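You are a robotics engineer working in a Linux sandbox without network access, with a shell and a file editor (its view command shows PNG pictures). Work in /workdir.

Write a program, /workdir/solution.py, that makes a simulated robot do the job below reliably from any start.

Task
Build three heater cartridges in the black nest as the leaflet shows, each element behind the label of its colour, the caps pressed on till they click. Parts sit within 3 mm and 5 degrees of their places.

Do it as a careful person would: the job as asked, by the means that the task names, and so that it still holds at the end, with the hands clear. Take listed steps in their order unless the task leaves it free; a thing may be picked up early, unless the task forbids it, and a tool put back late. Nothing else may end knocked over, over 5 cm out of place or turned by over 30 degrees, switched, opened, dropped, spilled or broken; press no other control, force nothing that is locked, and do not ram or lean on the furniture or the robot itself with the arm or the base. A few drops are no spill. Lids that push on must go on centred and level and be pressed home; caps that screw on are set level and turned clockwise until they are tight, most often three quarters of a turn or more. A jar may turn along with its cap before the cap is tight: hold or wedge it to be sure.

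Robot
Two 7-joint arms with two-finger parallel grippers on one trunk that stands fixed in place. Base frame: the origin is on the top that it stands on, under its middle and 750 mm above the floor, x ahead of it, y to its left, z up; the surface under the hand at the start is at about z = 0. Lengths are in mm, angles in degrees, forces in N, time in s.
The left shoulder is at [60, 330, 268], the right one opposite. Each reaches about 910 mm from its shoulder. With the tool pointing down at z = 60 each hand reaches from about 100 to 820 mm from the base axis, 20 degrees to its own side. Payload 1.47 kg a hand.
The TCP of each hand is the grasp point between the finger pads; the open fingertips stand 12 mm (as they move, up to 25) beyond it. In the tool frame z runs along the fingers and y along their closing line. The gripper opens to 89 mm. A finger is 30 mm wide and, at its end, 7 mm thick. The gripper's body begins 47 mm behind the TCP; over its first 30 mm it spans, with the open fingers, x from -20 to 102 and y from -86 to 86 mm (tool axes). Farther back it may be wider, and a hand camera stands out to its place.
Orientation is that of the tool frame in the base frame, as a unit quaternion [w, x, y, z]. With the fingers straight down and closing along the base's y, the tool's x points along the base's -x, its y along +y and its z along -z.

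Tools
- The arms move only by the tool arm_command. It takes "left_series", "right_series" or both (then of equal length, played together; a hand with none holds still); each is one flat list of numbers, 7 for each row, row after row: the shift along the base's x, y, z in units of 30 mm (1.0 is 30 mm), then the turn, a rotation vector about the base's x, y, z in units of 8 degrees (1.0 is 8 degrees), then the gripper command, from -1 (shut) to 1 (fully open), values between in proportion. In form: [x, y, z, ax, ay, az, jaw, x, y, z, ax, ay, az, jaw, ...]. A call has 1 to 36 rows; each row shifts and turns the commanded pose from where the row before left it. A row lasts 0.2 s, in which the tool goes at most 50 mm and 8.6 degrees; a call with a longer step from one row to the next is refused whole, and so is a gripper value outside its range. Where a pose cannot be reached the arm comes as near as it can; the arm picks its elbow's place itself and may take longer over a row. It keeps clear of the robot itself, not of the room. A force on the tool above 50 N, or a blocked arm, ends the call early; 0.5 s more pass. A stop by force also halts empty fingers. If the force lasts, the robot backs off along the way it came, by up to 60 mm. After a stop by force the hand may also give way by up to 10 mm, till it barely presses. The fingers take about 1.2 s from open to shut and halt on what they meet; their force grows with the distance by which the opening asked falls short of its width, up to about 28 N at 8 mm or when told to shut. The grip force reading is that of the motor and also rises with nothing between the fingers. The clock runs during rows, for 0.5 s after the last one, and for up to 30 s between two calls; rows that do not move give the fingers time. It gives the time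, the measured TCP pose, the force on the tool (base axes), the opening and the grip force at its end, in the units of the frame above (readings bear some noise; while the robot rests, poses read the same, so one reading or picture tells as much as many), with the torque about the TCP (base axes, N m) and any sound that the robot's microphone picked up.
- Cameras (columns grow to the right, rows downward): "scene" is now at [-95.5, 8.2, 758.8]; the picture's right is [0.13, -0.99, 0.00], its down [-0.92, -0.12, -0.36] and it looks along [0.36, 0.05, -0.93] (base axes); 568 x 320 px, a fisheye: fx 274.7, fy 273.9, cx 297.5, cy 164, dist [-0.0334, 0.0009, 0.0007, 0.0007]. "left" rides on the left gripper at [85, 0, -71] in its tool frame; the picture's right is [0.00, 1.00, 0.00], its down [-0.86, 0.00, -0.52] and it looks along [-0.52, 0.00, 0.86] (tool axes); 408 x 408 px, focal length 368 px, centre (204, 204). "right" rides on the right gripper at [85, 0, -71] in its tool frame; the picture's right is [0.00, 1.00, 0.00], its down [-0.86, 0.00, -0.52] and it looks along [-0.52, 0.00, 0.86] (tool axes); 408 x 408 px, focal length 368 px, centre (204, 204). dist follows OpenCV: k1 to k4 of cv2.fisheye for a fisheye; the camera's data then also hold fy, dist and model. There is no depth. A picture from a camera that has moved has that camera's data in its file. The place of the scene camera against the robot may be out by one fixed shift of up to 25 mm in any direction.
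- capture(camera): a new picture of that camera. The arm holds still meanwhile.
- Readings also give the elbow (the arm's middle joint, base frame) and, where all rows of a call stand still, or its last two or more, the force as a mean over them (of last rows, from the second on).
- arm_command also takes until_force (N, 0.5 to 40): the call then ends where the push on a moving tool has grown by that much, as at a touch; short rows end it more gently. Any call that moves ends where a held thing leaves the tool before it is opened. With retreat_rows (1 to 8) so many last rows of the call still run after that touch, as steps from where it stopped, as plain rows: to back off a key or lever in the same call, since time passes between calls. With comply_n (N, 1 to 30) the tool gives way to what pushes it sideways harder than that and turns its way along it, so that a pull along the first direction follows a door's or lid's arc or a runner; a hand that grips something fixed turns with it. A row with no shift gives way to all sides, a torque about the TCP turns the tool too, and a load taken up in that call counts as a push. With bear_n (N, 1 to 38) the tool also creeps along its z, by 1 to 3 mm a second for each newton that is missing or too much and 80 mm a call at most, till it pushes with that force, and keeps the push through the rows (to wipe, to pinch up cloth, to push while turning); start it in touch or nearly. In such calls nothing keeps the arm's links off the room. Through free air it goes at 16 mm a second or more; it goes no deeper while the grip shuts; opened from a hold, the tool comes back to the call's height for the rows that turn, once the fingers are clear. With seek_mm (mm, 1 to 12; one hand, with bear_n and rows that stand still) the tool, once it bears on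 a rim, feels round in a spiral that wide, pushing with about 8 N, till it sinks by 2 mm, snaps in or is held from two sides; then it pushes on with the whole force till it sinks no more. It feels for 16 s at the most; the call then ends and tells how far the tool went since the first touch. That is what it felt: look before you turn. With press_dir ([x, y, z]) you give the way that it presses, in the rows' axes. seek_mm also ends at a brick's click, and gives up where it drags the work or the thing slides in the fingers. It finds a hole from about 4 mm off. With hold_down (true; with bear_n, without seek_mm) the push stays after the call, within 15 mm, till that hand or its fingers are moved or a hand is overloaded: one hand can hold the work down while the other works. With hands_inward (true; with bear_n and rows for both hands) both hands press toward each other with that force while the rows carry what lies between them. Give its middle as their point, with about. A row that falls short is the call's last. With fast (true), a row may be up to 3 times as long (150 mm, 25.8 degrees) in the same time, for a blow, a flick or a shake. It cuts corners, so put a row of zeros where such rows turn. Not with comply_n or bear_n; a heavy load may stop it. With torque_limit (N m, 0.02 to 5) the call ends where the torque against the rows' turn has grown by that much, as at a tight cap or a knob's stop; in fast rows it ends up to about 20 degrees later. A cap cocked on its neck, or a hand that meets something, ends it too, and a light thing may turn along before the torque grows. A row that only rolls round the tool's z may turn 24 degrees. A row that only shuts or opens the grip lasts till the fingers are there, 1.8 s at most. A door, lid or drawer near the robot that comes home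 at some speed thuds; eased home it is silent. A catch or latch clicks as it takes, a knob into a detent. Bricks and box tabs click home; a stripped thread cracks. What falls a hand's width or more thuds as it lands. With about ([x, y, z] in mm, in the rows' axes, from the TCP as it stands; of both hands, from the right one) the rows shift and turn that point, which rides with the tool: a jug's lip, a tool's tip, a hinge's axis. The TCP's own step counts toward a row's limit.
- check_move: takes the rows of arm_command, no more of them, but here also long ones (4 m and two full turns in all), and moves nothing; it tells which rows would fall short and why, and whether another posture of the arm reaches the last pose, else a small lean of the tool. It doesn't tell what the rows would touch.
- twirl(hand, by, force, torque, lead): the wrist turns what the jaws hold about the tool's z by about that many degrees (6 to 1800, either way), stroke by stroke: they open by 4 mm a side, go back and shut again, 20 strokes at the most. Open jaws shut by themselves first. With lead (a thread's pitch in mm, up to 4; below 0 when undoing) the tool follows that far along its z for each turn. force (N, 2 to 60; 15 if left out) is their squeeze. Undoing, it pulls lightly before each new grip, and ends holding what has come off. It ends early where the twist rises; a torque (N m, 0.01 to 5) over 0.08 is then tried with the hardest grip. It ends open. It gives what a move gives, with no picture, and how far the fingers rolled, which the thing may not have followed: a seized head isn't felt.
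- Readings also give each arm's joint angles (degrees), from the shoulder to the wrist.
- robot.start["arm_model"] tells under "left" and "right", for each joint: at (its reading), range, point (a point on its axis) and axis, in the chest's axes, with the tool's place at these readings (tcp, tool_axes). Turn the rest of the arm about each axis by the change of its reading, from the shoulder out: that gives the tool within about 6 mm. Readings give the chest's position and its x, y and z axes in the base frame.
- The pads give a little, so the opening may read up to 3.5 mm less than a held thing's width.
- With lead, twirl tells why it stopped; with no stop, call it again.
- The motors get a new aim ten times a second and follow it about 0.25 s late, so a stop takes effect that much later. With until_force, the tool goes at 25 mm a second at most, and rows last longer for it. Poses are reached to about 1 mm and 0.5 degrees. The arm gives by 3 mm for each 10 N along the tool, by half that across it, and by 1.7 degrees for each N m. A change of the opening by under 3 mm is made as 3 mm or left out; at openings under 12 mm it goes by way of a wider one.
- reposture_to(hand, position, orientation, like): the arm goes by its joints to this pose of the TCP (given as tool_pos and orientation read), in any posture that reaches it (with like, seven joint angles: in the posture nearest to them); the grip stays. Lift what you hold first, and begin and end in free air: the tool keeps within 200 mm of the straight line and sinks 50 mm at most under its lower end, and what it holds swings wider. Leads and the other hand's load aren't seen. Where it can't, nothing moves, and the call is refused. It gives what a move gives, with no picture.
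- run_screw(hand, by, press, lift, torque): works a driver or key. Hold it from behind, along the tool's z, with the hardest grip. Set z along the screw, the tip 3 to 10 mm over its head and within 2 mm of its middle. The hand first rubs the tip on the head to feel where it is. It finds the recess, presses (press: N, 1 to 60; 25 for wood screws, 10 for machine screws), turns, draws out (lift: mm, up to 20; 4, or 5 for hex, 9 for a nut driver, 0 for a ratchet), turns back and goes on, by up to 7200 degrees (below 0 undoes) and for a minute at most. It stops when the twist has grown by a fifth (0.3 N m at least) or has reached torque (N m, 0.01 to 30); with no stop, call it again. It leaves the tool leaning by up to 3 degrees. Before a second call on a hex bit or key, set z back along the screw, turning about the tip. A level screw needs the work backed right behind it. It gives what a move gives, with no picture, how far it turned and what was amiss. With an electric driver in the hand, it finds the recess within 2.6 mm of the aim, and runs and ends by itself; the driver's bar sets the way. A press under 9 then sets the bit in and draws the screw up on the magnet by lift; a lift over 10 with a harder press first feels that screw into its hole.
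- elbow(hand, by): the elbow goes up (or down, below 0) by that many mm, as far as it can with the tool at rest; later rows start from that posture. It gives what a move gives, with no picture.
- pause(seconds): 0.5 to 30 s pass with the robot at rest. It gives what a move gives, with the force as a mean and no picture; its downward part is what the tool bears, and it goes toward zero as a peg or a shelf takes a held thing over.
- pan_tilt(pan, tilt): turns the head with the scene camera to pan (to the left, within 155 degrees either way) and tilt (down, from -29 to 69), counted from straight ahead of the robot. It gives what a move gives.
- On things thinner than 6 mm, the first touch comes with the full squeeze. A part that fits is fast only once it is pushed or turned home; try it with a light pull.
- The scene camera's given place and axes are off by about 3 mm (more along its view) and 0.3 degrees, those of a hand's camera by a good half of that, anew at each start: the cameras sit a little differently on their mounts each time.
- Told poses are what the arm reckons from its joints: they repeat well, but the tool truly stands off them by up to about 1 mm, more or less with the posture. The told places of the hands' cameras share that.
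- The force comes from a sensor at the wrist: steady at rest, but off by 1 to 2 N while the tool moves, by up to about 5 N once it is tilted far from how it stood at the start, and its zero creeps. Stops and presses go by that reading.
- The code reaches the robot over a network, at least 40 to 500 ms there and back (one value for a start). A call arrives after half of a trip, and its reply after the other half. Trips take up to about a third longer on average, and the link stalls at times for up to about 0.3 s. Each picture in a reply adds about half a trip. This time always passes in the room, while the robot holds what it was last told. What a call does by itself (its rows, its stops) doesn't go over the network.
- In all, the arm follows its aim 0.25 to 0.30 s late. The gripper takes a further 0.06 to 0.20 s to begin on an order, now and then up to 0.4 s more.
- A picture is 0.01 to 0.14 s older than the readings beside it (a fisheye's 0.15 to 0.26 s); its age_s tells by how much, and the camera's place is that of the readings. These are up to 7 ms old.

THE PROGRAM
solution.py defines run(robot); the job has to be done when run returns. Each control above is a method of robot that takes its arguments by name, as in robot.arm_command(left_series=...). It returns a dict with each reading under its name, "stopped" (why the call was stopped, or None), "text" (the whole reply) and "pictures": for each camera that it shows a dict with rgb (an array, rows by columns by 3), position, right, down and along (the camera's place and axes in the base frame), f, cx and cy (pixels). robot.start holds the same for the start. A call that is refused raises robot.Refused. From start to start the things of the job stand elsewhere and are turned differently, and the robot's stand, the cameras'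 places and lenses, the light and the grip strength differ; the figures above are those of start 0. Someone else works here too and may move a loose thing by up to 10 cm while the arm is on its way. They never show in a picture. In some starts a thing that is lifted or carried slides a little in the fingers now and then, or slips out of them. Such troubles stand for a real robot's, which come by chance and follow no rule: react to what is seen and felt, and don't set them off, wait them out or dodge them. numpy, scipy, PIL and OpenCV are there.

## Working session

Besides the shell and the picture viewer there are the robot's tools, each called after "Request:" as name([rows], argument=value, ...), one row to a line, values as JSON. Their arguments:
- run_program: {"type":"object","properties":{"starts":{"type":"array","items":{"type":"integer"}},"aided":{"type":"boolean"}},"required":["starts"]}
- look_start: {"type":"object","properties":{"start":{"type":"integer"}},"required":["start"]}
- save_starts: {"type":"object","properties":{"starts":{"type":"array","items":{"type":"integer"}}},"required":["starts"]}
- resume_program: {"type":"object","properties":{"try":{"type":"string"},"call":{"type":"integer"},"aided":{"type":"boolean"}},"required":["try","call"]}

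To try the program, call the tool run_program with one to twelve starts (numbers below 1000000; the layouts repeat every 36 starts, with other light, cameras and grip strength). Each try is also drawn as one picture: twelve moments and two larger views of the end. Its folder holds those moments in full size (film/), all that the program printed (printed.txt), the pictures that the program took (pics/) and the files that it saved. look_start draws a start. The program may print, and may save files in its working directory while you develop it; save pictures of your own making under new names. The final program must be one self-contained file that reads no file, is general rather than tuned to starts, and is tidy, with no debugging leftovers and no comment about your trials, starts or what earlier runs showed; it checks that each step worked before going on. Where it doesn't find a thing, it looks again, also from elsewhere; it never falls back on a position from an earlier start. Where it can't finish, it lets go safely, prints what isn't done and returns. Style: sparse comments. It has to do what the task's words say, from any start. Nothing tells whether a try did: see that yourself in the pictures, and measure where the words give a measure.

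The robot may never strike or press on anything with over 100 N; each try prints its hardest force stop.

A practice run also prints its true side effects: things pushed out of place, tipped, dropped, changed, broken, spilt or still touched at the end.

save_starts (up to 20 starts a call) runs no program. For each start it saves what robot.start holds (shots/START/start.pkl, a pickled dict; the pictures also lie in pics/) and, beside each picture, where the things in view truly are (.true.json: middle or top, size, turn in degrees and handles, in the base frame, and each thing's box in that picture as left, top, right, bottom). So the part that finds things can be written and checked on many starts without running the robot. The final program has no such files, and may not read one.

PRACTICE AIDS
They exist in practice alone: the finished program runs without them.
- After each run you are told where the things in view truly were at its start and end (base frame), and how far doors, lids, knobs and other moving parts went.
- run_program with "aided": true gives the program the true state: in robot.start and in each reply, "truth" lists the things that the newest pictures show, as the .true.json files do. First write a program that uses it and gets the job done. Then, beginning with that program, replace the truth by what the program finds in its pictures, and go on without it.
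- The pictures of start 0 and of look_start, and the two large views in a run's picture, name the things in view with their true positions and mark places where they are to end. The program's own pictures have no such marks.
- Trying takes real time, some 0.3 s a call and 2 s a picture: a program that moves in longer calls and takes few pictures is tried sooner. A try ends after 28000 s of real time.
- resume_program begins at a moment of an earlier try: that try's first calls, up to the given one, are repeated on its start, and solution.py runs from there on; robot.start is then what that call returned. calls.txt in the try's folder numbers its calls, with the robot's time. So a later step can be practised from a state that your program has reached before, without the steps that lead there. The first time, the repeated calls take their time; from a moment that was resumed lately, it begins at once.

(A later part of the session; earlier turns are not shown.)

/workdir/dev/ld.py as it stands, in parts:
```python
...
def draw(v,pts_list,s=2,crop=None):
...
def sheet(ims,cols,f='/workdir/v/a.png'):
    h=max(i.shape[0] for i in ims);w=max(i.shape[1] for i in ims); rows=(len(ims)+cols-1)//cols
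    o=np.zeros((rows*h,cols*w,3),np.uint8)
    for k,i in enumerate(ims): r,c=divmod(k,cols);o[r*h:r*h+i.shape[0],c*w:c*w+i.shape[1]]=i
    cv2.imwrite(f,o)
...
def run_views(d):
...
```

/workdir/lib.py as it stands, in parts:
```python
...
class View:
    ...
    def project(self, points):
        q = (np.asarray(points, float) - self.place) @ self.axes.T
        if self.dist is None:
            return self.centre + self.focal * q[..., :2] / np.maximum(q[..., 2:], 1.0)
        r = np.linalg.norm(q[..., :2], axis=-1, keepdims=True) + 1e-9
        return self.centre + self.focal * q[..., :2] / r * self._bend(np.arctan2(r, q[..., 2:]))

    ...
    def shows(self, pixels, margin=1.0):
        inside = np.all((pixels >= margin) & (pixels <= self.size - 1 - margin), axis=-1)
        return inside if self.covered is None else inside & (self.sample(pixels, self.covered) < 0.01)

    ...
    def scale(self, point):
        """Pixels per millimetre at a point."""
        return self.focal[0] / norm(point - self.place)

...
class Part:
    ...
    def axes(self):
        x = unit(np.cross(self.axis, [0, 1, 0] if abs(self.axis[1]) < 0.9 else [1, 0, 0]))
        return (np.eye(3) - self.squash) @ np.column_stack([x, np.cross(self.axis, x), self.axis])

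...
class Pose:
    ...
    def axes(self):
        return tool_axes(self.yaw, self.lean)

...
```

Request:
run_program(starts=[27,30,34,35,1,6,11,28,7,16,33,3], aided=true)

```text
start 27: the program ran to its end; ended at 938 s after 582 calls; force stops 0; side effects: none; picture: runs/019_start27/film.png
truly, at the start (base frame, mm): cartridge barrel middle [166.0, -90.0, 26.0], turned 134.0 degrees; red heater element middle [170.0, 313.0, 33.0], turned -141.0 degrees; wick tube middle [12.0, -160.0, 20.0], turned -133.0 degrees; silicone seal middle [163.0, 154.0, 4.0], turned -96.0 degrees; cartridge barrel middle [274.0, 272.0, 26.0], turned -123.0 degrees; yellow heater element middle [406.0, 263.0, 33.0], turned -106.0 degrees; wick tube middle [324.0, -103.0, 20.0], turned 51.0 degrees; cartridge barrel middle [342.0, 201.0, 26.0], turned -127.0 degrees; blue heater element middle [308.0, 351.0, 33.0], turned 144.0 degrees; wick tube middle [421.0, 173.0, 20.0], turned -154.0 degrees; silicone seal middle [411.0, 60.0, 4.0], turned -173.0 degrees; end cap middle [250.0, -159.0, 8.0], turned -96.0 degrees; end cap middle [444.0, -120.0, 8.0], turned -119.0 degrees; end cap middle [312.0, -316.0, 8.0], turned -112.0 degrees; leaflet middle [580.0, 164.0, 133.0], turned -85.0 degrees; stock carton middle [647.0, -450.0, 50.0], turned -87.0 degrees
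truly, at the end (base frame, mm): cartridge barrel middle [297.0, 8.0, 32.0], turned 124.0 degrees; red heater element middle [296.0, 132.0, 43.0], turned -173.0 degrees; wick tube middle [297.0, 71.0, 35.0], turned -117.0 degrees; silicone seal middle [297.0, 70.0, 59.0], turned -83.0 degrees; cartridge barrel middle [297.0, 131.0, 32.0], turned -114.0 degrees; yellow heater element middle [297.0, 70.0, 43.0], turned 36.0 degrees; wick tube middle [298.0, 8.0, 35.0], turned 61.0 degrees; silicone seal middle [297.0, 8.0, 59.0], turned 134.0 degrees; cartridge barrel middle [297.0, 71.0, 32.0], turned 42.0 degrees; blue heater element middle [297.0, 8.0, 43.0], turned 98.0 degrees; silicone seal middle [296.0, 131.0, 59.0], turned -174.0 degrees; end cap middle [297.0, 131.0, 59.0], turned -76.0 degrees; end cap middle [297.0, 71.0, 59.0], turned -73.0 degrees; end cap middle [297.0, 8.0, 59.0], turned -61.0 degrees; stock carton middle [647.0, -450.0, 50.0], turned -87.0 degrees
All three cartridges are built.

start 30: the program ran to its end; ended at 912 s after 542 calls; force stops 0; side effects: none; picture: runs/019_start30/film.png
truly, at the start (base frame, mm): cartridge barrel middle [397.0, -75.0, 26.0], turned 172.0 degrees; red heater element middle [351.0, 129.0, 33.0], turned -59.0 degrees; wick tube middle [422.0, -143.0, 20.0], turned 25.0 degrees; silicone seal middle [325.0, -275.0, 4.0], turned -70.0 degrees; cartridge barrel middle [36.0, 202.0, 26.0], turned 156.0 degrees; yellow heater element middle [446.0, 168.0, 33.0], turned -66.0 degrees; wick tube middle [216.0, 20.0, 20.0], turned 88.0 degrees; silicone seal middle [258.0, -320.0, 4.0], turned 163.0 degrees; cartridge barrel middle [359.0, 348.0, 26.0], turned -39.0 degrees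; blue heater element middle [221.0, 212.0, 33.0], turned 29.0 degrees; wick tube middle [380.0, 20.0, 20.0], turned 144.0 degrees; silicone seal middle [376.0, -146.0, 4.0], turned 7.0 degrees; end cap middle [228.0, -225.0, 8.0], turned -65.0 degrees; end cap middle [202.0, -389.0, 8.0], turned 55.0 degrees; end cap middle [399.0, -370.0, 8.0], turned -84.0 degrees; leaflet middle [610.0, -35.0, 133.0], turned -91.0 degrees
truly, at the end (base frame, mm): cartridge barrel middle [297.0, -30.0, 32.0], turned 160.0 degrees; silicone seal middle [297.0, -30.0, 59.0], turned -19.0 degrees; cartridge barrel middle [297.0, -92.0, 32.0], turned -163.0 degrees; cartridge barrel middle [297.0, 32.0, 32.0], turned -95.0 degrees; blue heater element middle [298.0, -91.0, 43.0], turned 12.0 degrees; end cap middle [297.0, -92.0, 59.0], turned -52.0 degrees; end cap middle [297.0, 32.0, 59.0], turned 134.0 degrees; end cap middle [297.0, -30.0, 59.0], turned -125.0 degrees; stock carton middle [647.0, -550.0, 50.0], turned -87.0 degrees
All three cartridges are built.

start 34: the program ran to its end; ended at 983 s after 560 calls; force stops 0; side effects: none; picture: runs/019_start34/film.png
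truly, at the start (base frame, mm): cartridge barrel middle [185.0, 68.0, 26.0], turned -28.0 degrees; red heater element middle [296.0, 319.0, 33.0], turned -108.0 degrees; wick tube middle [354.0, 36.0, 20.0], turned -176.0 degrees; silicone seal middle [350.0, -147.0, 4.0], turned 127.0 degrees; cartridge barrel middle [483.0, 343.0, 26.0], turned 5.0 degrees; yellow heater element middle [261.0, 181.0, 33.0], turned -94.0 degrees; wick tube middle [426.0, 31.0, 20.0], turned -157.0 degrees; silicone seal middle [135.0, -86.0, 4.0], turned 158.0 degrees; cartridge barrel middle [347.0, 227.0, 26.0], turned 151.0 degrees; blue heater element middle [354.0, 306.0, 33.0], turned -98.0 degrees; wick tube middle [148.0, -161.0, 20.0], turned -55.0 degrees; silicone seal middle [232.0, -190.0, 4.0], turned 163.0 degrees; end cap middle [326.0, -244.0, 8.0], turned -68.0 degrees; end cap middle [214.0, -295.0, 8.0], turned -60.0 degrees; end cap middle [379.0, -338.0, 8.0], turned -76.0 degrees; leaflet middle [623.0, 101.0, 133.0], turned -90.0 degrees
truly, at the end (base frame, mm): cartridge barrel middle [297.0, 82.0, 32.0], turned -9.0 degrees; red heater element middle [277.0, 103.0, 57.0], turned -151.0 degrees; wick tube middle [354.0, 36.0, 20.0], turned -176.0 degrees; cartridge barrel middle [297.0, -42.0, 32.0], turned 122.0 degrees; yellow heater element middle [280.0, 44.0, 57.0], turned -107.0 degrees; wick tube middle [426.0, 31.0, 20.0], turned -157.0 degrees; silicone seal middle [135.0, -86.0, 4.0], turned 158.0 degrees; cartridge barrel middle [297.0, 19.0, 32.0], turned 118.0 degrees; wick tube middle [148.0, -161.0, 20.0], turned -55.0 degrees; silicone seal middle [232.0, -190.0, 4.0], turned 163.0 degrees; end cap middle [326.0, -244.0, 8.0], turned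 -68.0 degrees; end cap middle [214.0, -295.0, 8.0], turned -60.0 degrees; end cap middle [379.0, -338.0, 8.0], turned -76.0 degrees; stock carton middle [647.0, -500.0, 50.0], turned -87.0 degrees
Stopped: a part was not found: red, yellow
Not done: still to be fitted are 3 x wick, 3 x seal, 3 x cap, 1 x red, 1 x yellow

start 35: the program ran to its end; ended at 203 s after 126 calls; force stops 0; side effects: none; picture: runs/019_start35/film.png
truly, at the start (base frame, mm): cartridge barrel middle [463.0, 388.0, 26.0], turned -32.0 degrees; red heater element middle [351.0, 228.0, 33.0], turned -105.0 degrees; wick tube middle [182.0, -32.0, 20.0], turned 97.0 degrees; cartridge barrel middle [292.0, 244.0, 26.0], turned 163.0 degrees; yellow heater element middle [381.0, 318.0, 33.0], turned -149.0 degrees; wick tube middle [421.0, -326.0, 20.0], turned 163.0 degrees; silicone seal middle [367.0, 71.0, 4.0], turned -21.0 degrees; cartridge barrel middle [117.0, 140.0, 26.0], turned 117.0 degrees; blue heater element middle [209.0, 310.0, 33.0], turned -75.0 degrees; wick tube middle [355.0, -196.0, 20.0], turned -167.0 degrees; silicone seal middle [384.0, 137.0, 4.0], turned 55.0 degrees; end cap middle [98.0, -204.0, 8.0], turned -101.0 degrees; end cap middle [266.0, -196.0, 8.0], turned 80.0 degrees; end cap middle [310.0, -265.0, 8.0], turned -100.0 degrees; leaflet middle [580.0, 104.0, 133.0], turned -103.0 degrees
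truly, at the end (base frame, mm): cartridge barrel middle [227.0, 66.0, 16.0], turned -52.0 degrees; red heater element middle [351.0, 228.0, 33.0], turned -105.0 degrees; wick tube middle [133.0, -84.0, 20.0], turned 88.0 degrees; cartridge barrel middle [297.0, 132.0, 32.0], turned 144.0 degrees; yellow heater element middle [381.0, 318.0, 33.0], turned -149.0 degrees; wick tube middle [421.0, -326.0, 20.0], turned 163.0 degrees; cartridge barrel middle [297.0, 69.0, 32.0], turned 35.0 degrees; blue heater element middle [209.0, 310.0, 33.0], turned -75.0 degrees; wick tube middle [355.0, -196.0, 20.0], turned -167.0 degrees; end cap middle [98.0, -204.0, 8.0], turned -101.0 degrees; end cap middle [266.0, -196.0, 8.0], turned 80.0 degrees; end cap middle [310.0, -265.0, 8.0], turned -100.0 degrees; stock carton middle [647.0, -450.0, 50.0], turned -87.0 degrees
Stopped: the barrel is out of reach
Not done: still to be fitted are 1 x barrel, 3 x wick, 3 x seal, 3 x cap, 1 x red, 1 x yellow, 1 x blue

start 1: the program ran to its end; ended at 976 s after 544 calls; force stops 0; side effects: none; picture: runs/019_start1/film.png
truly, at the start (base frame, mm): cartridge barrel middle [169.0, -48.0, 26.0], turned -105.0 degrees; red heater element middle [288.0, 205.0, 33.0], turned -68.0 degrees; cartridge barrel middle [99.0, 62.0, 26.0], turned -148.0 degrees; yellow heater element middle [446.0, 260.0, 33.0], turned -85.0 degrees; wick tube middle [134.0, -108.0, 20.0], turned 14.0 degrees; silicone seal middle [469.0, -413.0, 4.0], turned 178.0 degrees; cartridge barrel middle [285.0, 370.0, 26.0], turned -169.0 degrees; blue heater element middle [153.0, 180.0, 33.0], turned -107.0 degrees; wick tube middle [217.0, 19.0, 20.0], turned -18.0 degrees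; end cap middle [199.0, -314.0, 8.0], turned -103.0 degrees; end cap middle [389.0, -270.0, 8.0], turned -53.0 degrees; end cap middle [280.0, -362.0, 8.0], turned -80.0 degrees; leaflet middle [612.0, -128.0, 133.0], turned -95.0 degrees; stock carton middle [647.0, -550.0, 50.0], turned -87.0 degrees
truly, at the end (base frame, mm): cartridge barrel middle [297.0, -92.0, 32.0], turned -129.0 degrees; red heater element middle [278.0, 55.0, 57.0], turned -107.0 degrees; wick tube middle [163.0, -404.0, 20.0], turned 180.0 degrees; silicone seal middle [276.0, -299.0, 4.0], turned 84.0 degrees; cartridge barrel middle [297.0, 32.0, 32.0], turned 169.0 degrees; wick tube middle [134.0, -108.0, 20.0], turned 14.0 degrees; silicone seal middle [469.0, -413.0, 4.0], turned 178.0 degrees; cartridge barrel middle [298.0, -30.0, 32.0], turned 52.0 degrees; wick tube middle [220.0, 45.0, 12.0], turned -37.0 degrees; end cap middle [199.0, -314.0, 8.0], turned -103.0 degrees; end cap middle [389.0, -270.0, 8.0], turned -53.0 degrees; end cap middle [280.0, -362.0, 8.0], turned -80.0 degrees; leaflet middle [612.0, -128.0, 133.0], turned -95.0 degrees; stock carton middle [647.0, -550.0, 50.0], turned -87.0 degrees
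Stopped: a part was not found: red
Not done: still to be fitted are 3 x wick, 3 x seal, 3 x cap, 1 x red

start 6: the program ran to its end; ended at 869 s after 515 calls; force stops 0; side effects: none; picture: runs/019_start6/film.png
truly, at the start (base frame, mm): cartridge barrel middle [391.0, 103.0, 26.0], turned -71.0 degrees; red heater element middle [429.0, 353.0, 33.0], turned -56.0 degrees; wick tube middle [431.0, 8.0, 20.0], turned 106.0 degrees; silicone seal middle [197.0, 40.0, 4.0], turned -178.0 degrees; yellow heater element middle [270.0, 321.0, 33.0], turned -71.0 degrees; wick tube middle [150.0, -54.0, 20.0], turned 1.0 degrees; silicone seal middle [409.0, 178.0, 4.0], turned 173.0 degrees; cartridge barrel middle [349.0, 255.0, 26.0], turned 146.0 degrees; blue heater element middle [214.0, 281.0, 33.0], turned -6.0 degrees; wick tube middle [449.0, -62.0, 20.0], turned -115.0 degrees; silicone seal middle [376.0, -10.0, 4.0], turned -93.0 degrees; end cap middle [117.0, -128.0, 8.0], turned -77.0 degrees; end cap middle [220.0, -188.0, 8.0], turned -110.0 degrees; end cap middle [350.0, -148.0, 8.0], turned 98.0 degrees; leaflet middle [619.0, -55.0, 133.0], turned -94.0 degrees
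truly, at the end (base frame, mm): cartridge barrel middle [297.0, 70.0, 32.0], turned -79.0 degrees; red heater element middle [275.0, 151.0, 57.0], turned -99.0 degrees; wick tube middle [431.0, 8.0, 20.0], turned 106.0 degrees; silicone seal middle [197.0, 40.0, 4.0], turned -178.0 degrees; cartridge barrel middle [297.0, 131.0, 32.0], turned -165.0 degrees; wick tube middle [150.0, -54.0, 20.0], turned 1.0 degrees; cartridge barrel middle [298.0, 8.0, 32.0], turned 141.0 degrees; wick tube middle [449.0, -62.0, 20.0], turned -115.0 degrees; end cap middle [117.0, -128.0, 8.0], turned -77.0 degrees; end cap middle [220.0, -188.0, 8.0], turned -110.0 degrees; end cap middle [350.0, -148.0, 8.0], turned 98.0 degrees; stock carton middle [647.0, -450.0, 50.0], turned -87.0 degrees
Stopped: a part was not found: red
Not done: still to be fitted are 3 x wick, 3 x seal, 3 x cap, 1 x red

start 11: the program ran to its end; ended at 465 s after 271 calls; force stops 0; side effects: none; picture: runs/019_start11/film.png
truly, at the start (base frame, mm): cartridge barrel middle [374.0, 253.0, 26.0], turned 130.0 degrees; red heater element middle [157.0, 180.0, 33.0], turned -74.0 degrees; wick tube middle [259.0, -283.0, 20.0], turned 163.0 degrees; silicone seal middle [202.0, -265.0, 4.0], turned 153.0 degrees; cartridge barrel middle [292.0, 110.0, 26.0], turned -23.0 degrees; yellow heater element middle [350.0, 113.0, 33.0], turned 120.0 degrees; wick tube middle [303.0, -154.0, 20.0], turned -7.0 degrees; silicone seal middle [-73.0, -289.0, 4.0], turned -126.0 degrees; cartridge barrel middle [316.0, -46.0, 26.0], turned -48.0 degrees; blue heater element middle [227.0, 165.0, 33.0], turned 176.0 degrees; wick tube middle [366.0, -173.0, 20.0], turned 25.0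 degrees; silicone seal middle [152.0, -197.0, 4.0], turned -155.0 degrees; end cap middle [58.0, -223.0, 8.0], turned -97.0 degrees; end cap middle [312.0, -246.0, 8.0], turned -99.0 degrees; end cap middle [190.0, -404.0, 8.0], turned -122.0 degrees; leaflet middle [522.0, -110.0, 133.0], turned -92.0 degrees
truly, at the end (base frame, mm): cartridge barrel middle [198.0, 32.0, 32.0], turned 79.0 degrees; red heater element middle [198.0, 32.0, 43.0], turned -90.0 degrees; wick tube middle [259.0, -283.0, 20.0], turned 163.0 degrees; silicone seal middle [202.0, -265.0, 4.0], turned 153.0 degrees; cartridge barrel middle [197.0, -30.0, 32.0], turned 171.0 degrees; yellow heater element middle [142.0, 49.0, 20.0], turned 7.0 degrees; wick tube middle [303.0, -154.0, 20.0], turned -7.0 degrees; silicone seal middle [-73.0, -289.0, 4.0], turned -126.0 degrees; cartridge barrel middle [197.0, -92.0, 32.0], turned 168.0 degrees; wick tube middle [366.0, -173.0, 20.0], turned 25.0 degrees; silicone seal middle [152.0, -197.0, 4.0], turned -155.0 degrees; end cap middle [58.0, -223.0, 8.0], turned -97.0 degrees; end cap middle [312.0, -246.0, 8.0], turned -99.0 degrees; end cap middle [190.0, -404.0, 8.0], turned -122.0 degrees; stock carton middle [547.0, -550.0, 50.0], turned -87.0 degrees; leaflet middle [522.0, -110.0, 133.0], turned -92.0 degrees
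Stopped: the yellow is out of reach
Not done: still to be fitted are 3 x wick, 3 x seal, 3 x cap, 1 x yellow

start 28: the program ran to its end; ended at 1043 s after 460 calls; force stops 1, the hardest at 50 N; side effects: none; picture: runs/019_start28/film.png
truly, at the start (base frame, mm): cartridge barrel middle [109.0, 69.0, 26.0], turned 164.0 degrees; red heater element middle [173.0, 230.0, 33.0], turned 177.0 degrees; wick tube middle [109.0, -253.0, 20.0], turned -55.0 degrees; silicone seal middle [210.0, -143.0, 4.0], turned -164.0 degrees; cartridge barrel middle [348.0, 213.0, 26.0], turned -9.0 degrees; yellow heater element middle [221.0, 354.0, 33.0], turned -50.0 degrees; wick tube middle [374.0, 85.0, 20.0], turned 14.0 degrees; silicone seal middle [192.0, -203.0, 4.0], turned 5.0 degrees; cartridge barrel middle [326.0, -31.0, 26.0], turned 180.0 degrees; blue heater element middle [239.0, 269.0, 33.0], turned -95.0 degrees; silicone seal middle [387.0, -195.0, 4.0], turned -70.0 degrees; end cap middle [248.0, -217.0, 8.0], turned -125.0 degrees; end cap middle [330.0, -209.0, 8.0], turned -76.0 degrees; end cap middle [236.0, -304.0, 8.0], turned -98.0 degrees; stock carton middle [597.0, -500.0, 50.0], turned -87.0 degrees; leaflet middle [565.0, -7.0, 133.0], turned -88.0 degrees
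truly, at the end (base frame, mm): cartridge barrel middle [247.0, 82.0, 32.0], turned 157.0 degrees; wick tube middle [109.0, -253.0, 20.0], turned -55.0 degrees; silicone seal middle [210.0, -143.0, 4.0], turned -164.0 degrees; cartridge barrel middle [247.0, 20.0, 32.0], turned 61.0 degrees; wick tube middle [353.0, 199.0, 20.0], turned 56.0 degrees; silicone seal middle [192.0, -203.0, 4.0], turned 5.0 degrees; cartridge barrel middle [247.0, -42.0, 32.0], turned -171.0 degrees; blue heater element middle [290.0, 45.0, 20.0], turned -88.0 degrees; end cap middle [248.0, -217.0, 8.0], turned -125.0 degrees; end cap middle [330.0, -209.0, 8.0], turned -76.0 degrees; end cap middle [236.0, -304.0, 8.0], turned -98.0 degrees; stock carton middle [597.0, -500.0, 50.0], turned -87.0 degrees
Stopped: the blue is out of reach
Not done: still to be fitted are 3 x wick, 3 x seal, 3 x cap, 1 x blue

start 7: the program ran to its end; ended at 437 s after 240 calls; force stops 0; side effects: none; picture: runs/019_start7/film.png
truly, at the start (base frame, mm): cartridge barrel middle [271.0, 193.0, 26.0], turned -155.0 degrees; red heater element middle [302.0, 252.0, 33.0], turned -89.0 degrees; wick tube middle [205.0, -24.0, 20.0], turned -7.0 degrees; silicone seal middle [390.0, 27.0, 4.0], turned -107.0 degrees; cartridge barrel middle [379.0, 182.0, 26.0], turned -74.0 degrees; yellow heater element middle [462.0, 312.0, 33.0], turned -37.0 degrees; wick tube middle [392.0, -156.0, 20.0], turned 48.0 degrees; silicone seal middle [48.0, -230.0, 4.0], turned -100.0 degrees; cartridge barrel middle [192.0, 68.0, 26.0], turned -66.0 degrees; blue heater element middle [84.0, 210.0, 33.0], turned -50.0 degrees; wick tube middle [248.0, -142.0, 20.0], turned -68.0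 degrees; silicone seal middle [408.0, -62.0, 4.0], turned 150.0 degrees; end cap middle [264.0, -224.0, 8.0], turned -101.0 degrees; end cap middle [399.0, -229.0, 8.0], turned 39.0 degrees; end cap middle [298.0, -310.0, 8.0], turned -98.0 degrees; leaflet middle [556.0, 43.0, 133.0], turned -89.0 degrees
truly, at the end (base frame, mm): cartridge barrel middle [402.0, 63.0, 16.0], turned -112.0 degrees; red heater element middle [302.0, 252.0, 33.0], turned -89.0 degrees; wick tube middle [205.0, -24.0, 20.0], turned -7.0 degrees; cartridge barrel middle [297.0, 82.0, 32.0], turned -112.0 degrees; yellow heater element middle [462.0, 312.0, 33.0], turned -37.0 degrees; wick tube middle [392.0, -156.0, 20.0], turned 48.0 degrees; silicone seal middle [48.0, -230.0, 4.0], turned -100.0 degrees; cartridge barrel middle [145.0, 110.0, 16.0], turned -3.0 degrees; blue heater element middle [84.0, 210.0, 33.0], turned -50.0 degrees; wick tube middle [248.0, -142.0, 20.0], turned -68.0 degrees; silicone seal middle [159.0, 26.0, 4.0], turned -99.0 degrees; end cap middle [264.0, -224.0, 8.0], turned -101.0 degrees; end cap middle [399.0, -229.0, 8.0], turned 39.0 degrees; end cap middle [298.0, -310.0, 8.0], turned -98.0 degrees; stock carton middle [647.0, -500.0, 50.0], turned -87.0 degrees
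Stopped: the barrel is out of reach
Not done: still to be fitted are 2 x barrel, 3 x wick, 3 x seal, 3 x cap, 1 x red, 1 x yellow, 1 x blue

start 16: the program ran to its end; ended at 448 s after 289 calls; force stops 0; side effects: none; picture: runs/019_start16/film.png
truly, at the start (base frame, mm): cartridge barrel middle [275.0, 305.0, 26.0], turned 21.0 degrees; wick tube middle [393.0, 11.0, 20.0], turned -114.0 degrees; yellow heater element middle [415.0, 387.0, 33.0], turned -104.0 degrees; wick tube middle [597.0, -215.0, 20.0], turned -47.0 degrees; silicone seal middle [72.0, 37.0, 4.0], turned 151.0 degrees; cartridge barrel middle [431.0, 144.0, 26.0], turned -103.0 degrees; blue heater element middle [159.0, 270.0, 33.0], turned -174.0 degrees; wick tube middle [206.0, 80.0, 20.0], turned -73.0 degrees; silicone seal middle [67.0, -188.0, 4.0], turned 24.0 degrees; end cap middle [151.0, -103.0, 8.0], turned -119.0 degrees; end cap middle [402.0, -135.0, 8.0], turned -63.0 degrees; end cap middle [322.0, -135.0, 8.0], turned -110.0 degrees; leaflet middle [624.0, 110.0, 133.0], turned -88.0 degrees
truly, at the end (base frame, mm): cartridge barrel middle [297.0, 57.0, 32.0], turned -36.0 degrees; red heater element middle [297.0, 183.0, 43.0], turned 67.0 degrees; wick tube middle [393.0, 11.0, 20.0], turned -114.0 degrees; cartridge barrel middle [297.0, 182.0, 32.0], turned 75.0 degrees; yellow heater element middle [341.0, 154.0, 20.0], turned -64.0 degrees; wick tube middle [597.0, -215.0, 20.0], turned -47.0 degrees; silicone seal middle [72.0, 37.0, 4.0], turned 151.0 degrees; cartridge barrel middle [297.0, 119.0, 32.0], turned -118.0 degrees; blue heater element middle [297.0, 57.0, 43.0], turned 170.0 degrees; wick tube middle [206.0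, 80.0, 20.0], turned -73.0 degrees; silicone seal middle [67.0, -188.0, 4.0], turned 24.0 degrees; end cap middle [151.0, -103.0, 8.0], turned -119.0 degrees; end cap middle [402.0, -135.0, 8.0], turned -63.0 degrees; end cap middle [322.0, -135.0, 8.0], turned -110.0 degrees; stock carton middle [647.0, -400.0, 50.0], turned -87.0 degrees
Stopped: the yellow is out of reach
Not done: still to be fitted are 3 x wick, 3 x seal, 3 x cap, 1 x yellow

start 33: the program ran to its end; ended at 507 s after 252 calls; force stops 0; side effects: none; picture: runs/019_start33/film.png
truly, at the start (base frame, mm): cartridge barrel middle [390.0, 101.0, 26.0], turned -126.0 degrees; red heater element middle [327.0, 380.0, 33.0], turned -105.0 degrees; wick tube middle [202.0, 239.0, 20.0], turned -8.0 degrees; silicone seal middle [427.0, -55.0, 4.0], turned 78.0 degrees; cartridge barrel middle [471.0, 198.0, 26.0], turned 4.0 degrees; yellow heater element middle [347.0, 277.0, 33.0], turned -109.0 degrees; wick tube middle [343.0, -247.0, 20.0], turned 69.0 degrees; silicone seal middle [139.0, -280.0, 4.0], turned -16.0 degrees; cartridge barrel middle [242.0, -16.0, 26.0], turned 151.0 degrees; blue heater element middle [289.0, 308.0, 33.0], turned 17.0 degrees; wick tube middle [214.0, 106.0, 20.0], turned -42.0 degrees; silicone seal middle [421.0, 27.0, 4.0], turned -45.0 degrees; end cap middle [94.0, -157.0, 8.0], turned -83.0 degrees; end cap middle [233.0, -108.0, 8.0], turned -113.0 degrees; end cap middle [403.0, -217.0, 8.0], turned -96.0 degrees; leaflet middle [621.0, 36.0, 133.0], turned -89.0 degrees
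truly, at the end (base frame, mm): cartridge barrel middle [297.0, 120.0, 32.0], turned -31.0 degrees; red heater element middle [297.0, 182.0, 43.0], turned -148.0 degrees; wick tube middle [202.0, 239.0, 20.0], turned -8.0 degrees; silicone seal middle [427.0, -55.0, 4.0], turned 78.0 degrees; cartridge barrel middle [297.0, 182.0, 32.0], turned 6.0 degrees; yellow heater element middle [334.0, 261.0, 8.0], turned 149.0 degrees; wick tube middle [343.0, -247.0, 20.0], turned 69.0 degrees; silicone seal middle [139.0, -280.0, 4.0], turned -16.0 degrees; cartridge barrel middle [298.0, 58.0, 32.0], turned -109.0 degrees; wick tube middle [214.0, 106.0, 20.0], turned -42.0 degrees; silicone seal middle [421.0, 27.0, 4.0], turned -45.0 degrees; end cap middle [94.0, -157.0, 8.0], turned -83.0 degrees; end cap middle [233.0, -108.0, 8.0], turned -113.0 degrees; end cap middle [403.0, -217.0, 8.0], turned -96.0 degrees; stock carton middle [647.0, -400.0, 50.0], turned -87.0 degrees
Stopped: the yellow is out of reach
Not done: still to be fitted are 3 x wick, 3 x seal, 3 x cap, 1 x yellow

start 3: the program ran to its end; ended at 387 s after 213 calls; force stops 0; side effects: none; picture: runs/019_start3/film.png
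truly, at the start (base frame, mm): cartridge barrel middle [271.0, 149.0, 26.0], turned 72.0 degrees; red heater element middle [199.0, 116.0, 33.0], turned -43.0 degrees; wick tube middle [426.0, -457.0, 20.0], turned 12.0 degrees; cartridge barrel middle [336.0, 154.0, 26.0], turned 101.0 degrees; yellow heater element middle [454.0, 134.0, 33.0], turned -72.0 degrees; wick tube middle [450.0, -59.0, 20.0], turned 165.0 degrees; silicone seal middle [421.0, -312.0, 4.0], turned -45.0 degrees; cartridge barrel middle [199.0, -67.0, 26.0], turned -63.0 degrees; blue heater element middle [121.0, 186.0, 33.0], turned -83.0 degrees; wick tube middle [179.0, -264.0, 20.0], turned -141.0 degrees; silicone seal middle [337.0, -210.0, 4.0], turned 47.0 degrees; end cap middle [236.0, -387.0, 8.0], turned -127.0 degrees; end cap middle [414.0, -256.0, 8.0], turned -91.0 degrees; end cap middle [337.0, -352.0, 8.0], turned -92.0 degrees; leaflet middle [615.0, -78.0, 133.0], turned -93.0 degrees
truly, at the end (base frame, mm): cartridge barrel middle [298.0, 32.0, 32.0], turned 5.0 degrees; red heater element middle [199.0, 116.0, 33.0], turned -43.0 degrees; wick tube middle [426.0, -457.0, 20.0], turned 12.0 degrees; silicone seal middle [243.0, -268.0, 4.0], turned 21.0 degrees; cartridge barrel middle [134.0, -84.0, 16.0], turned 145.0 degrees; yellow heater element middle [454.0, 134.0, 33.0], turned -72.0 degrees; wick tube middle [450.0, -59.0, 20.0], turned 165.0 degrees; silicone seal middle [421.0, -312.0, 4.0], turned -45.0 degrees; cartridge barrel middle [297.0, -92.0, 32.0], turned 39.0 degrees; blue heater element middle [121.0, 186.0, 33.0], turned -83.0 degrees; wick tube middle [179.0, -264.0, 20.0], turned -141.0 degrees; silicone seal middle [337.0, -210.0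, 4.0], turned 47.0 degrees; end cap middle [236.0, -387.0, 8.0], turned -127.0 degrees; end cap middle [414.0, -256.0, 8.0], turned -91.0 degrees; end cap middle [337.0, -352.0, 8.0], turned -92.0 degrees; stock carton middle [647.0, -550.0, 50.0], turned -87.0 degrees
Stopped: too many attempts failed
Not done: still to be fitted are 1 x barrel, 3 x wick, 3 x seal, 3 x cap, 1 x red, 1 x yellow, 1 x blue
```

```bash
cd /workdir && for s in 27 30 34 35 1 6 11 28 7 16 33 3; do echo "== $s"; grep -E "^(XDROP|DROPPED|BUILT|TROUBLE|Traceback|pick|aside|no route)" runs/019_start$s/log.txt | awk '/^XDROP/{printf "\n  DROP %s %s:",$2,$3} /^DROPPED/{printf "!"} /^BUILT/{printf " B%s",$3} /^pick/{printf " %s",substr($2,1,2) ($3=="upright"?"":"/" substr($3,1,1))} /^aside/{printf ">"} /^no route/{printf "(nr)"} /^TROUBLE/{printf " %s",$0} END{print ""}'; done; grep -h -B4 -A3 "stops so far: 1" runs/019_start28/log.txt | head -9 | sed 's/  */ /g' | cut -c1-220
```

```text
== 27
 ba ba B2 ba
  DROP barrel fly:! ba B0 ba/l ba/l> ba B1 bl B0 ye
  DROP yellow fly:! ye/l> ye
  DROP yellow fly:! re> re B2 ye/l> ye/l> ye/l>>> ye B1 wi B0 wi B2 wi(nr) wi> wi B1 se B0 se B2 se> se B1 ca B0 ca
  DROP cap fly:! ca
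  DROP cap fly:! ca B1 ca B2
== 30
 ba B2 ba B1 ba> ba B0 re
  DROP red fly:! re
  DROP red fly:! ye B1 re/l> re B2 bl B0 wi B2 wi B1 wi B0 se
  DROP seal fly:! se
  DROP seal still:! se B0 se/l se se B1 se> se B2 ca
  DROP cap down:! ca> ca B0 ca/i ca/i> ca/l ca/l ca/l> ca B1 ca> ca B2
== 34
 ba B2 ba B1 ba
  DROP barrel fly:! ba/i ba/i> ba/l> ba B0 bl/l re
  DROP red still:! ye
  DROP yellow still:! bl B0 TROUBLE a part was not found: red, yellow
== 35
 ba B2 ba
  DROP barrel down:! ba ba ba> ba B1 wi> TROUBLE the barrel is out of reach
== 1
 ba
  DROP barrel down:! ba B0 ba/i> ba/l> ba
  DROP barrel down:! ba/i> ba/l> ba B1 ba> ba B2 re
  DROP red still:! ye
  DROP yellow fly:! ye/l> ye B1 bl> bl B0 TROUBLE a part was not found: red
== 6
 ba
  DROP barrel down:! ba ba> ba
  DROP barrel fly:! ba B2 ba B1 bl> ba/l ba/l ba/l ba/l> ba/l> ba B0 ye B1 bl B0 re
  DROP red still:! TROUBLE a part was not found: red
== 11
 ba B2 ba
  DROP barrel still:! ba
  DROP barrel fly:! ba/i> ba/l> ba B1 ba/l> ba/l> ba B0 bl B0 ye
  DROP yellow down:! re> re
  DROP red fly:! re B2 TROUBLE the yellow is out of reach
== 28
 ba
  DROP barrel still:! ba B0 ba> ba ba/l ba/l> ba/l> ba
  DROP barrel fly:! ba/i> ba/l> ba B2 ba/l> ba B1 bl> bl
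  DROP blue fly:! ye> ye B1 re> re B2 wi> TROUBLE the blue is out of reach
== 7
 ba
  DROP barrel down:! ba
  DROP barrel still:! ba B2 se> se> TROUBLE the barrel is out of reach
== 16
 ba
  DROP barrel fly:! ba ba
  DROP barrel fly:! ba B2 ba B1 ba> ba B0 re
  DROP red fly:! ye
  DROP yellow still:! bl> bl B0 re/l> re/l re/l> re/l> re B2 TROUBLE the yellow is out of reach
== 33
 ba
  DROP barrel fly:! ba
  DROP barrel still:! ba B2 ba/l> ba/l> ba B1 bl> ba/l> ba/l> ba B0 bl B0 re B2 ye
  DROP yellow fly:! ye/l TROUBLE the yellow is out of reach
== 3
 ba ba B2 ba
  DROP barrel down:! ba
  DROP barrel fly:! ba/l> ba B0 ba/l ba/l ba/l ba/l ba/l ba/l ba/l ba/l>> ba/l ba/l TROUBLE too many attempts failed
looked at [ 40. -270. 0.] [('wick', 'upright', [108.0, -254.0], 0.78), ('seal', 'lying', [-34.0, -322.0], 0.32), ('seal', 'upright', [192.0, -203.0], 0.85), ('cap', 'upright', [236.0, -304.0], 0.84)] MISSING ['barrel']
swing [-13. -26. -0. 117. 0. 89. -13.] [ 1. 0. -0. -0. -0. 0. 0.]
left at [392. 404.1 379.9] err [ 0.18 0.32 -0.1 ] F [0.1, -0.2, 0.0] w 44.4 0.0 t 228.4 gap 841 
swing [-13. 16. -0. 96. 0. 68. -13.] [ 1. -1. -1. 0. 0. 2. -0.]
left at [591.1 448. 237.8] err [-8.9 -2. 7.8] F [-3.5, -1.1, 0.6] w 44.4 0.1 t 230.7 gap 883 stops so far: 1, the hardest at 50 N | stopped (left hand): the force on the tool passed its limit at 50 N (the readings are fr
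swing [-10. 13. -0. 100. 0. 67. -40.] [-3. 0. 3. -0. -1. 0. 0.]
left at [592. 420.2 229.6] err [ 0.04 0.2 -0.4 ] F [0.1, 0.1, -0.1] w 44.4 0.1 t 233.2 gap 881 stops so far: 1, the hardest at 50 N
PIC 41 left
looked at [540. 450. 0.] [] MISSING ['barrel']
```

```bash
cd /workdir/dev && cat > t_fail.py <<'EOF'
from ld import *
cases={34:(277,103,50),35:(227,66,16),1:(278,55,50),11:(142,49,20),28:(290,45,20),7:(402,63,16),-7:(145,110,16),16:(341,154,20),33:(334,261,8),3:(134,-84,16),6:(275,151,50)}
ims=[]
for s,c in cases.items():
    V=run_views(f'/workdir/runs/019_start{abs(s)}'); c=np.array(c,float)
    ok=[v for v in V[-14:] if v.shows(v.project(c),50) and (c-v.place)@v.axes[2]>50 and v.held is None] or [v for v in V if v.shows(v.project(c),50) and v.held is None][-1:]
    v=max(ok,key=lambda v:v.scale(c))
    im=draw(v,[],2,(c,75)); cv2.putText(im,f'{s} n{v.n}',(4,16),0,.55,(0,255,255),1); ims.append(im)
sheet(ims,4)
EOF
python3 t_fail.py
```

```text
(no output)
```

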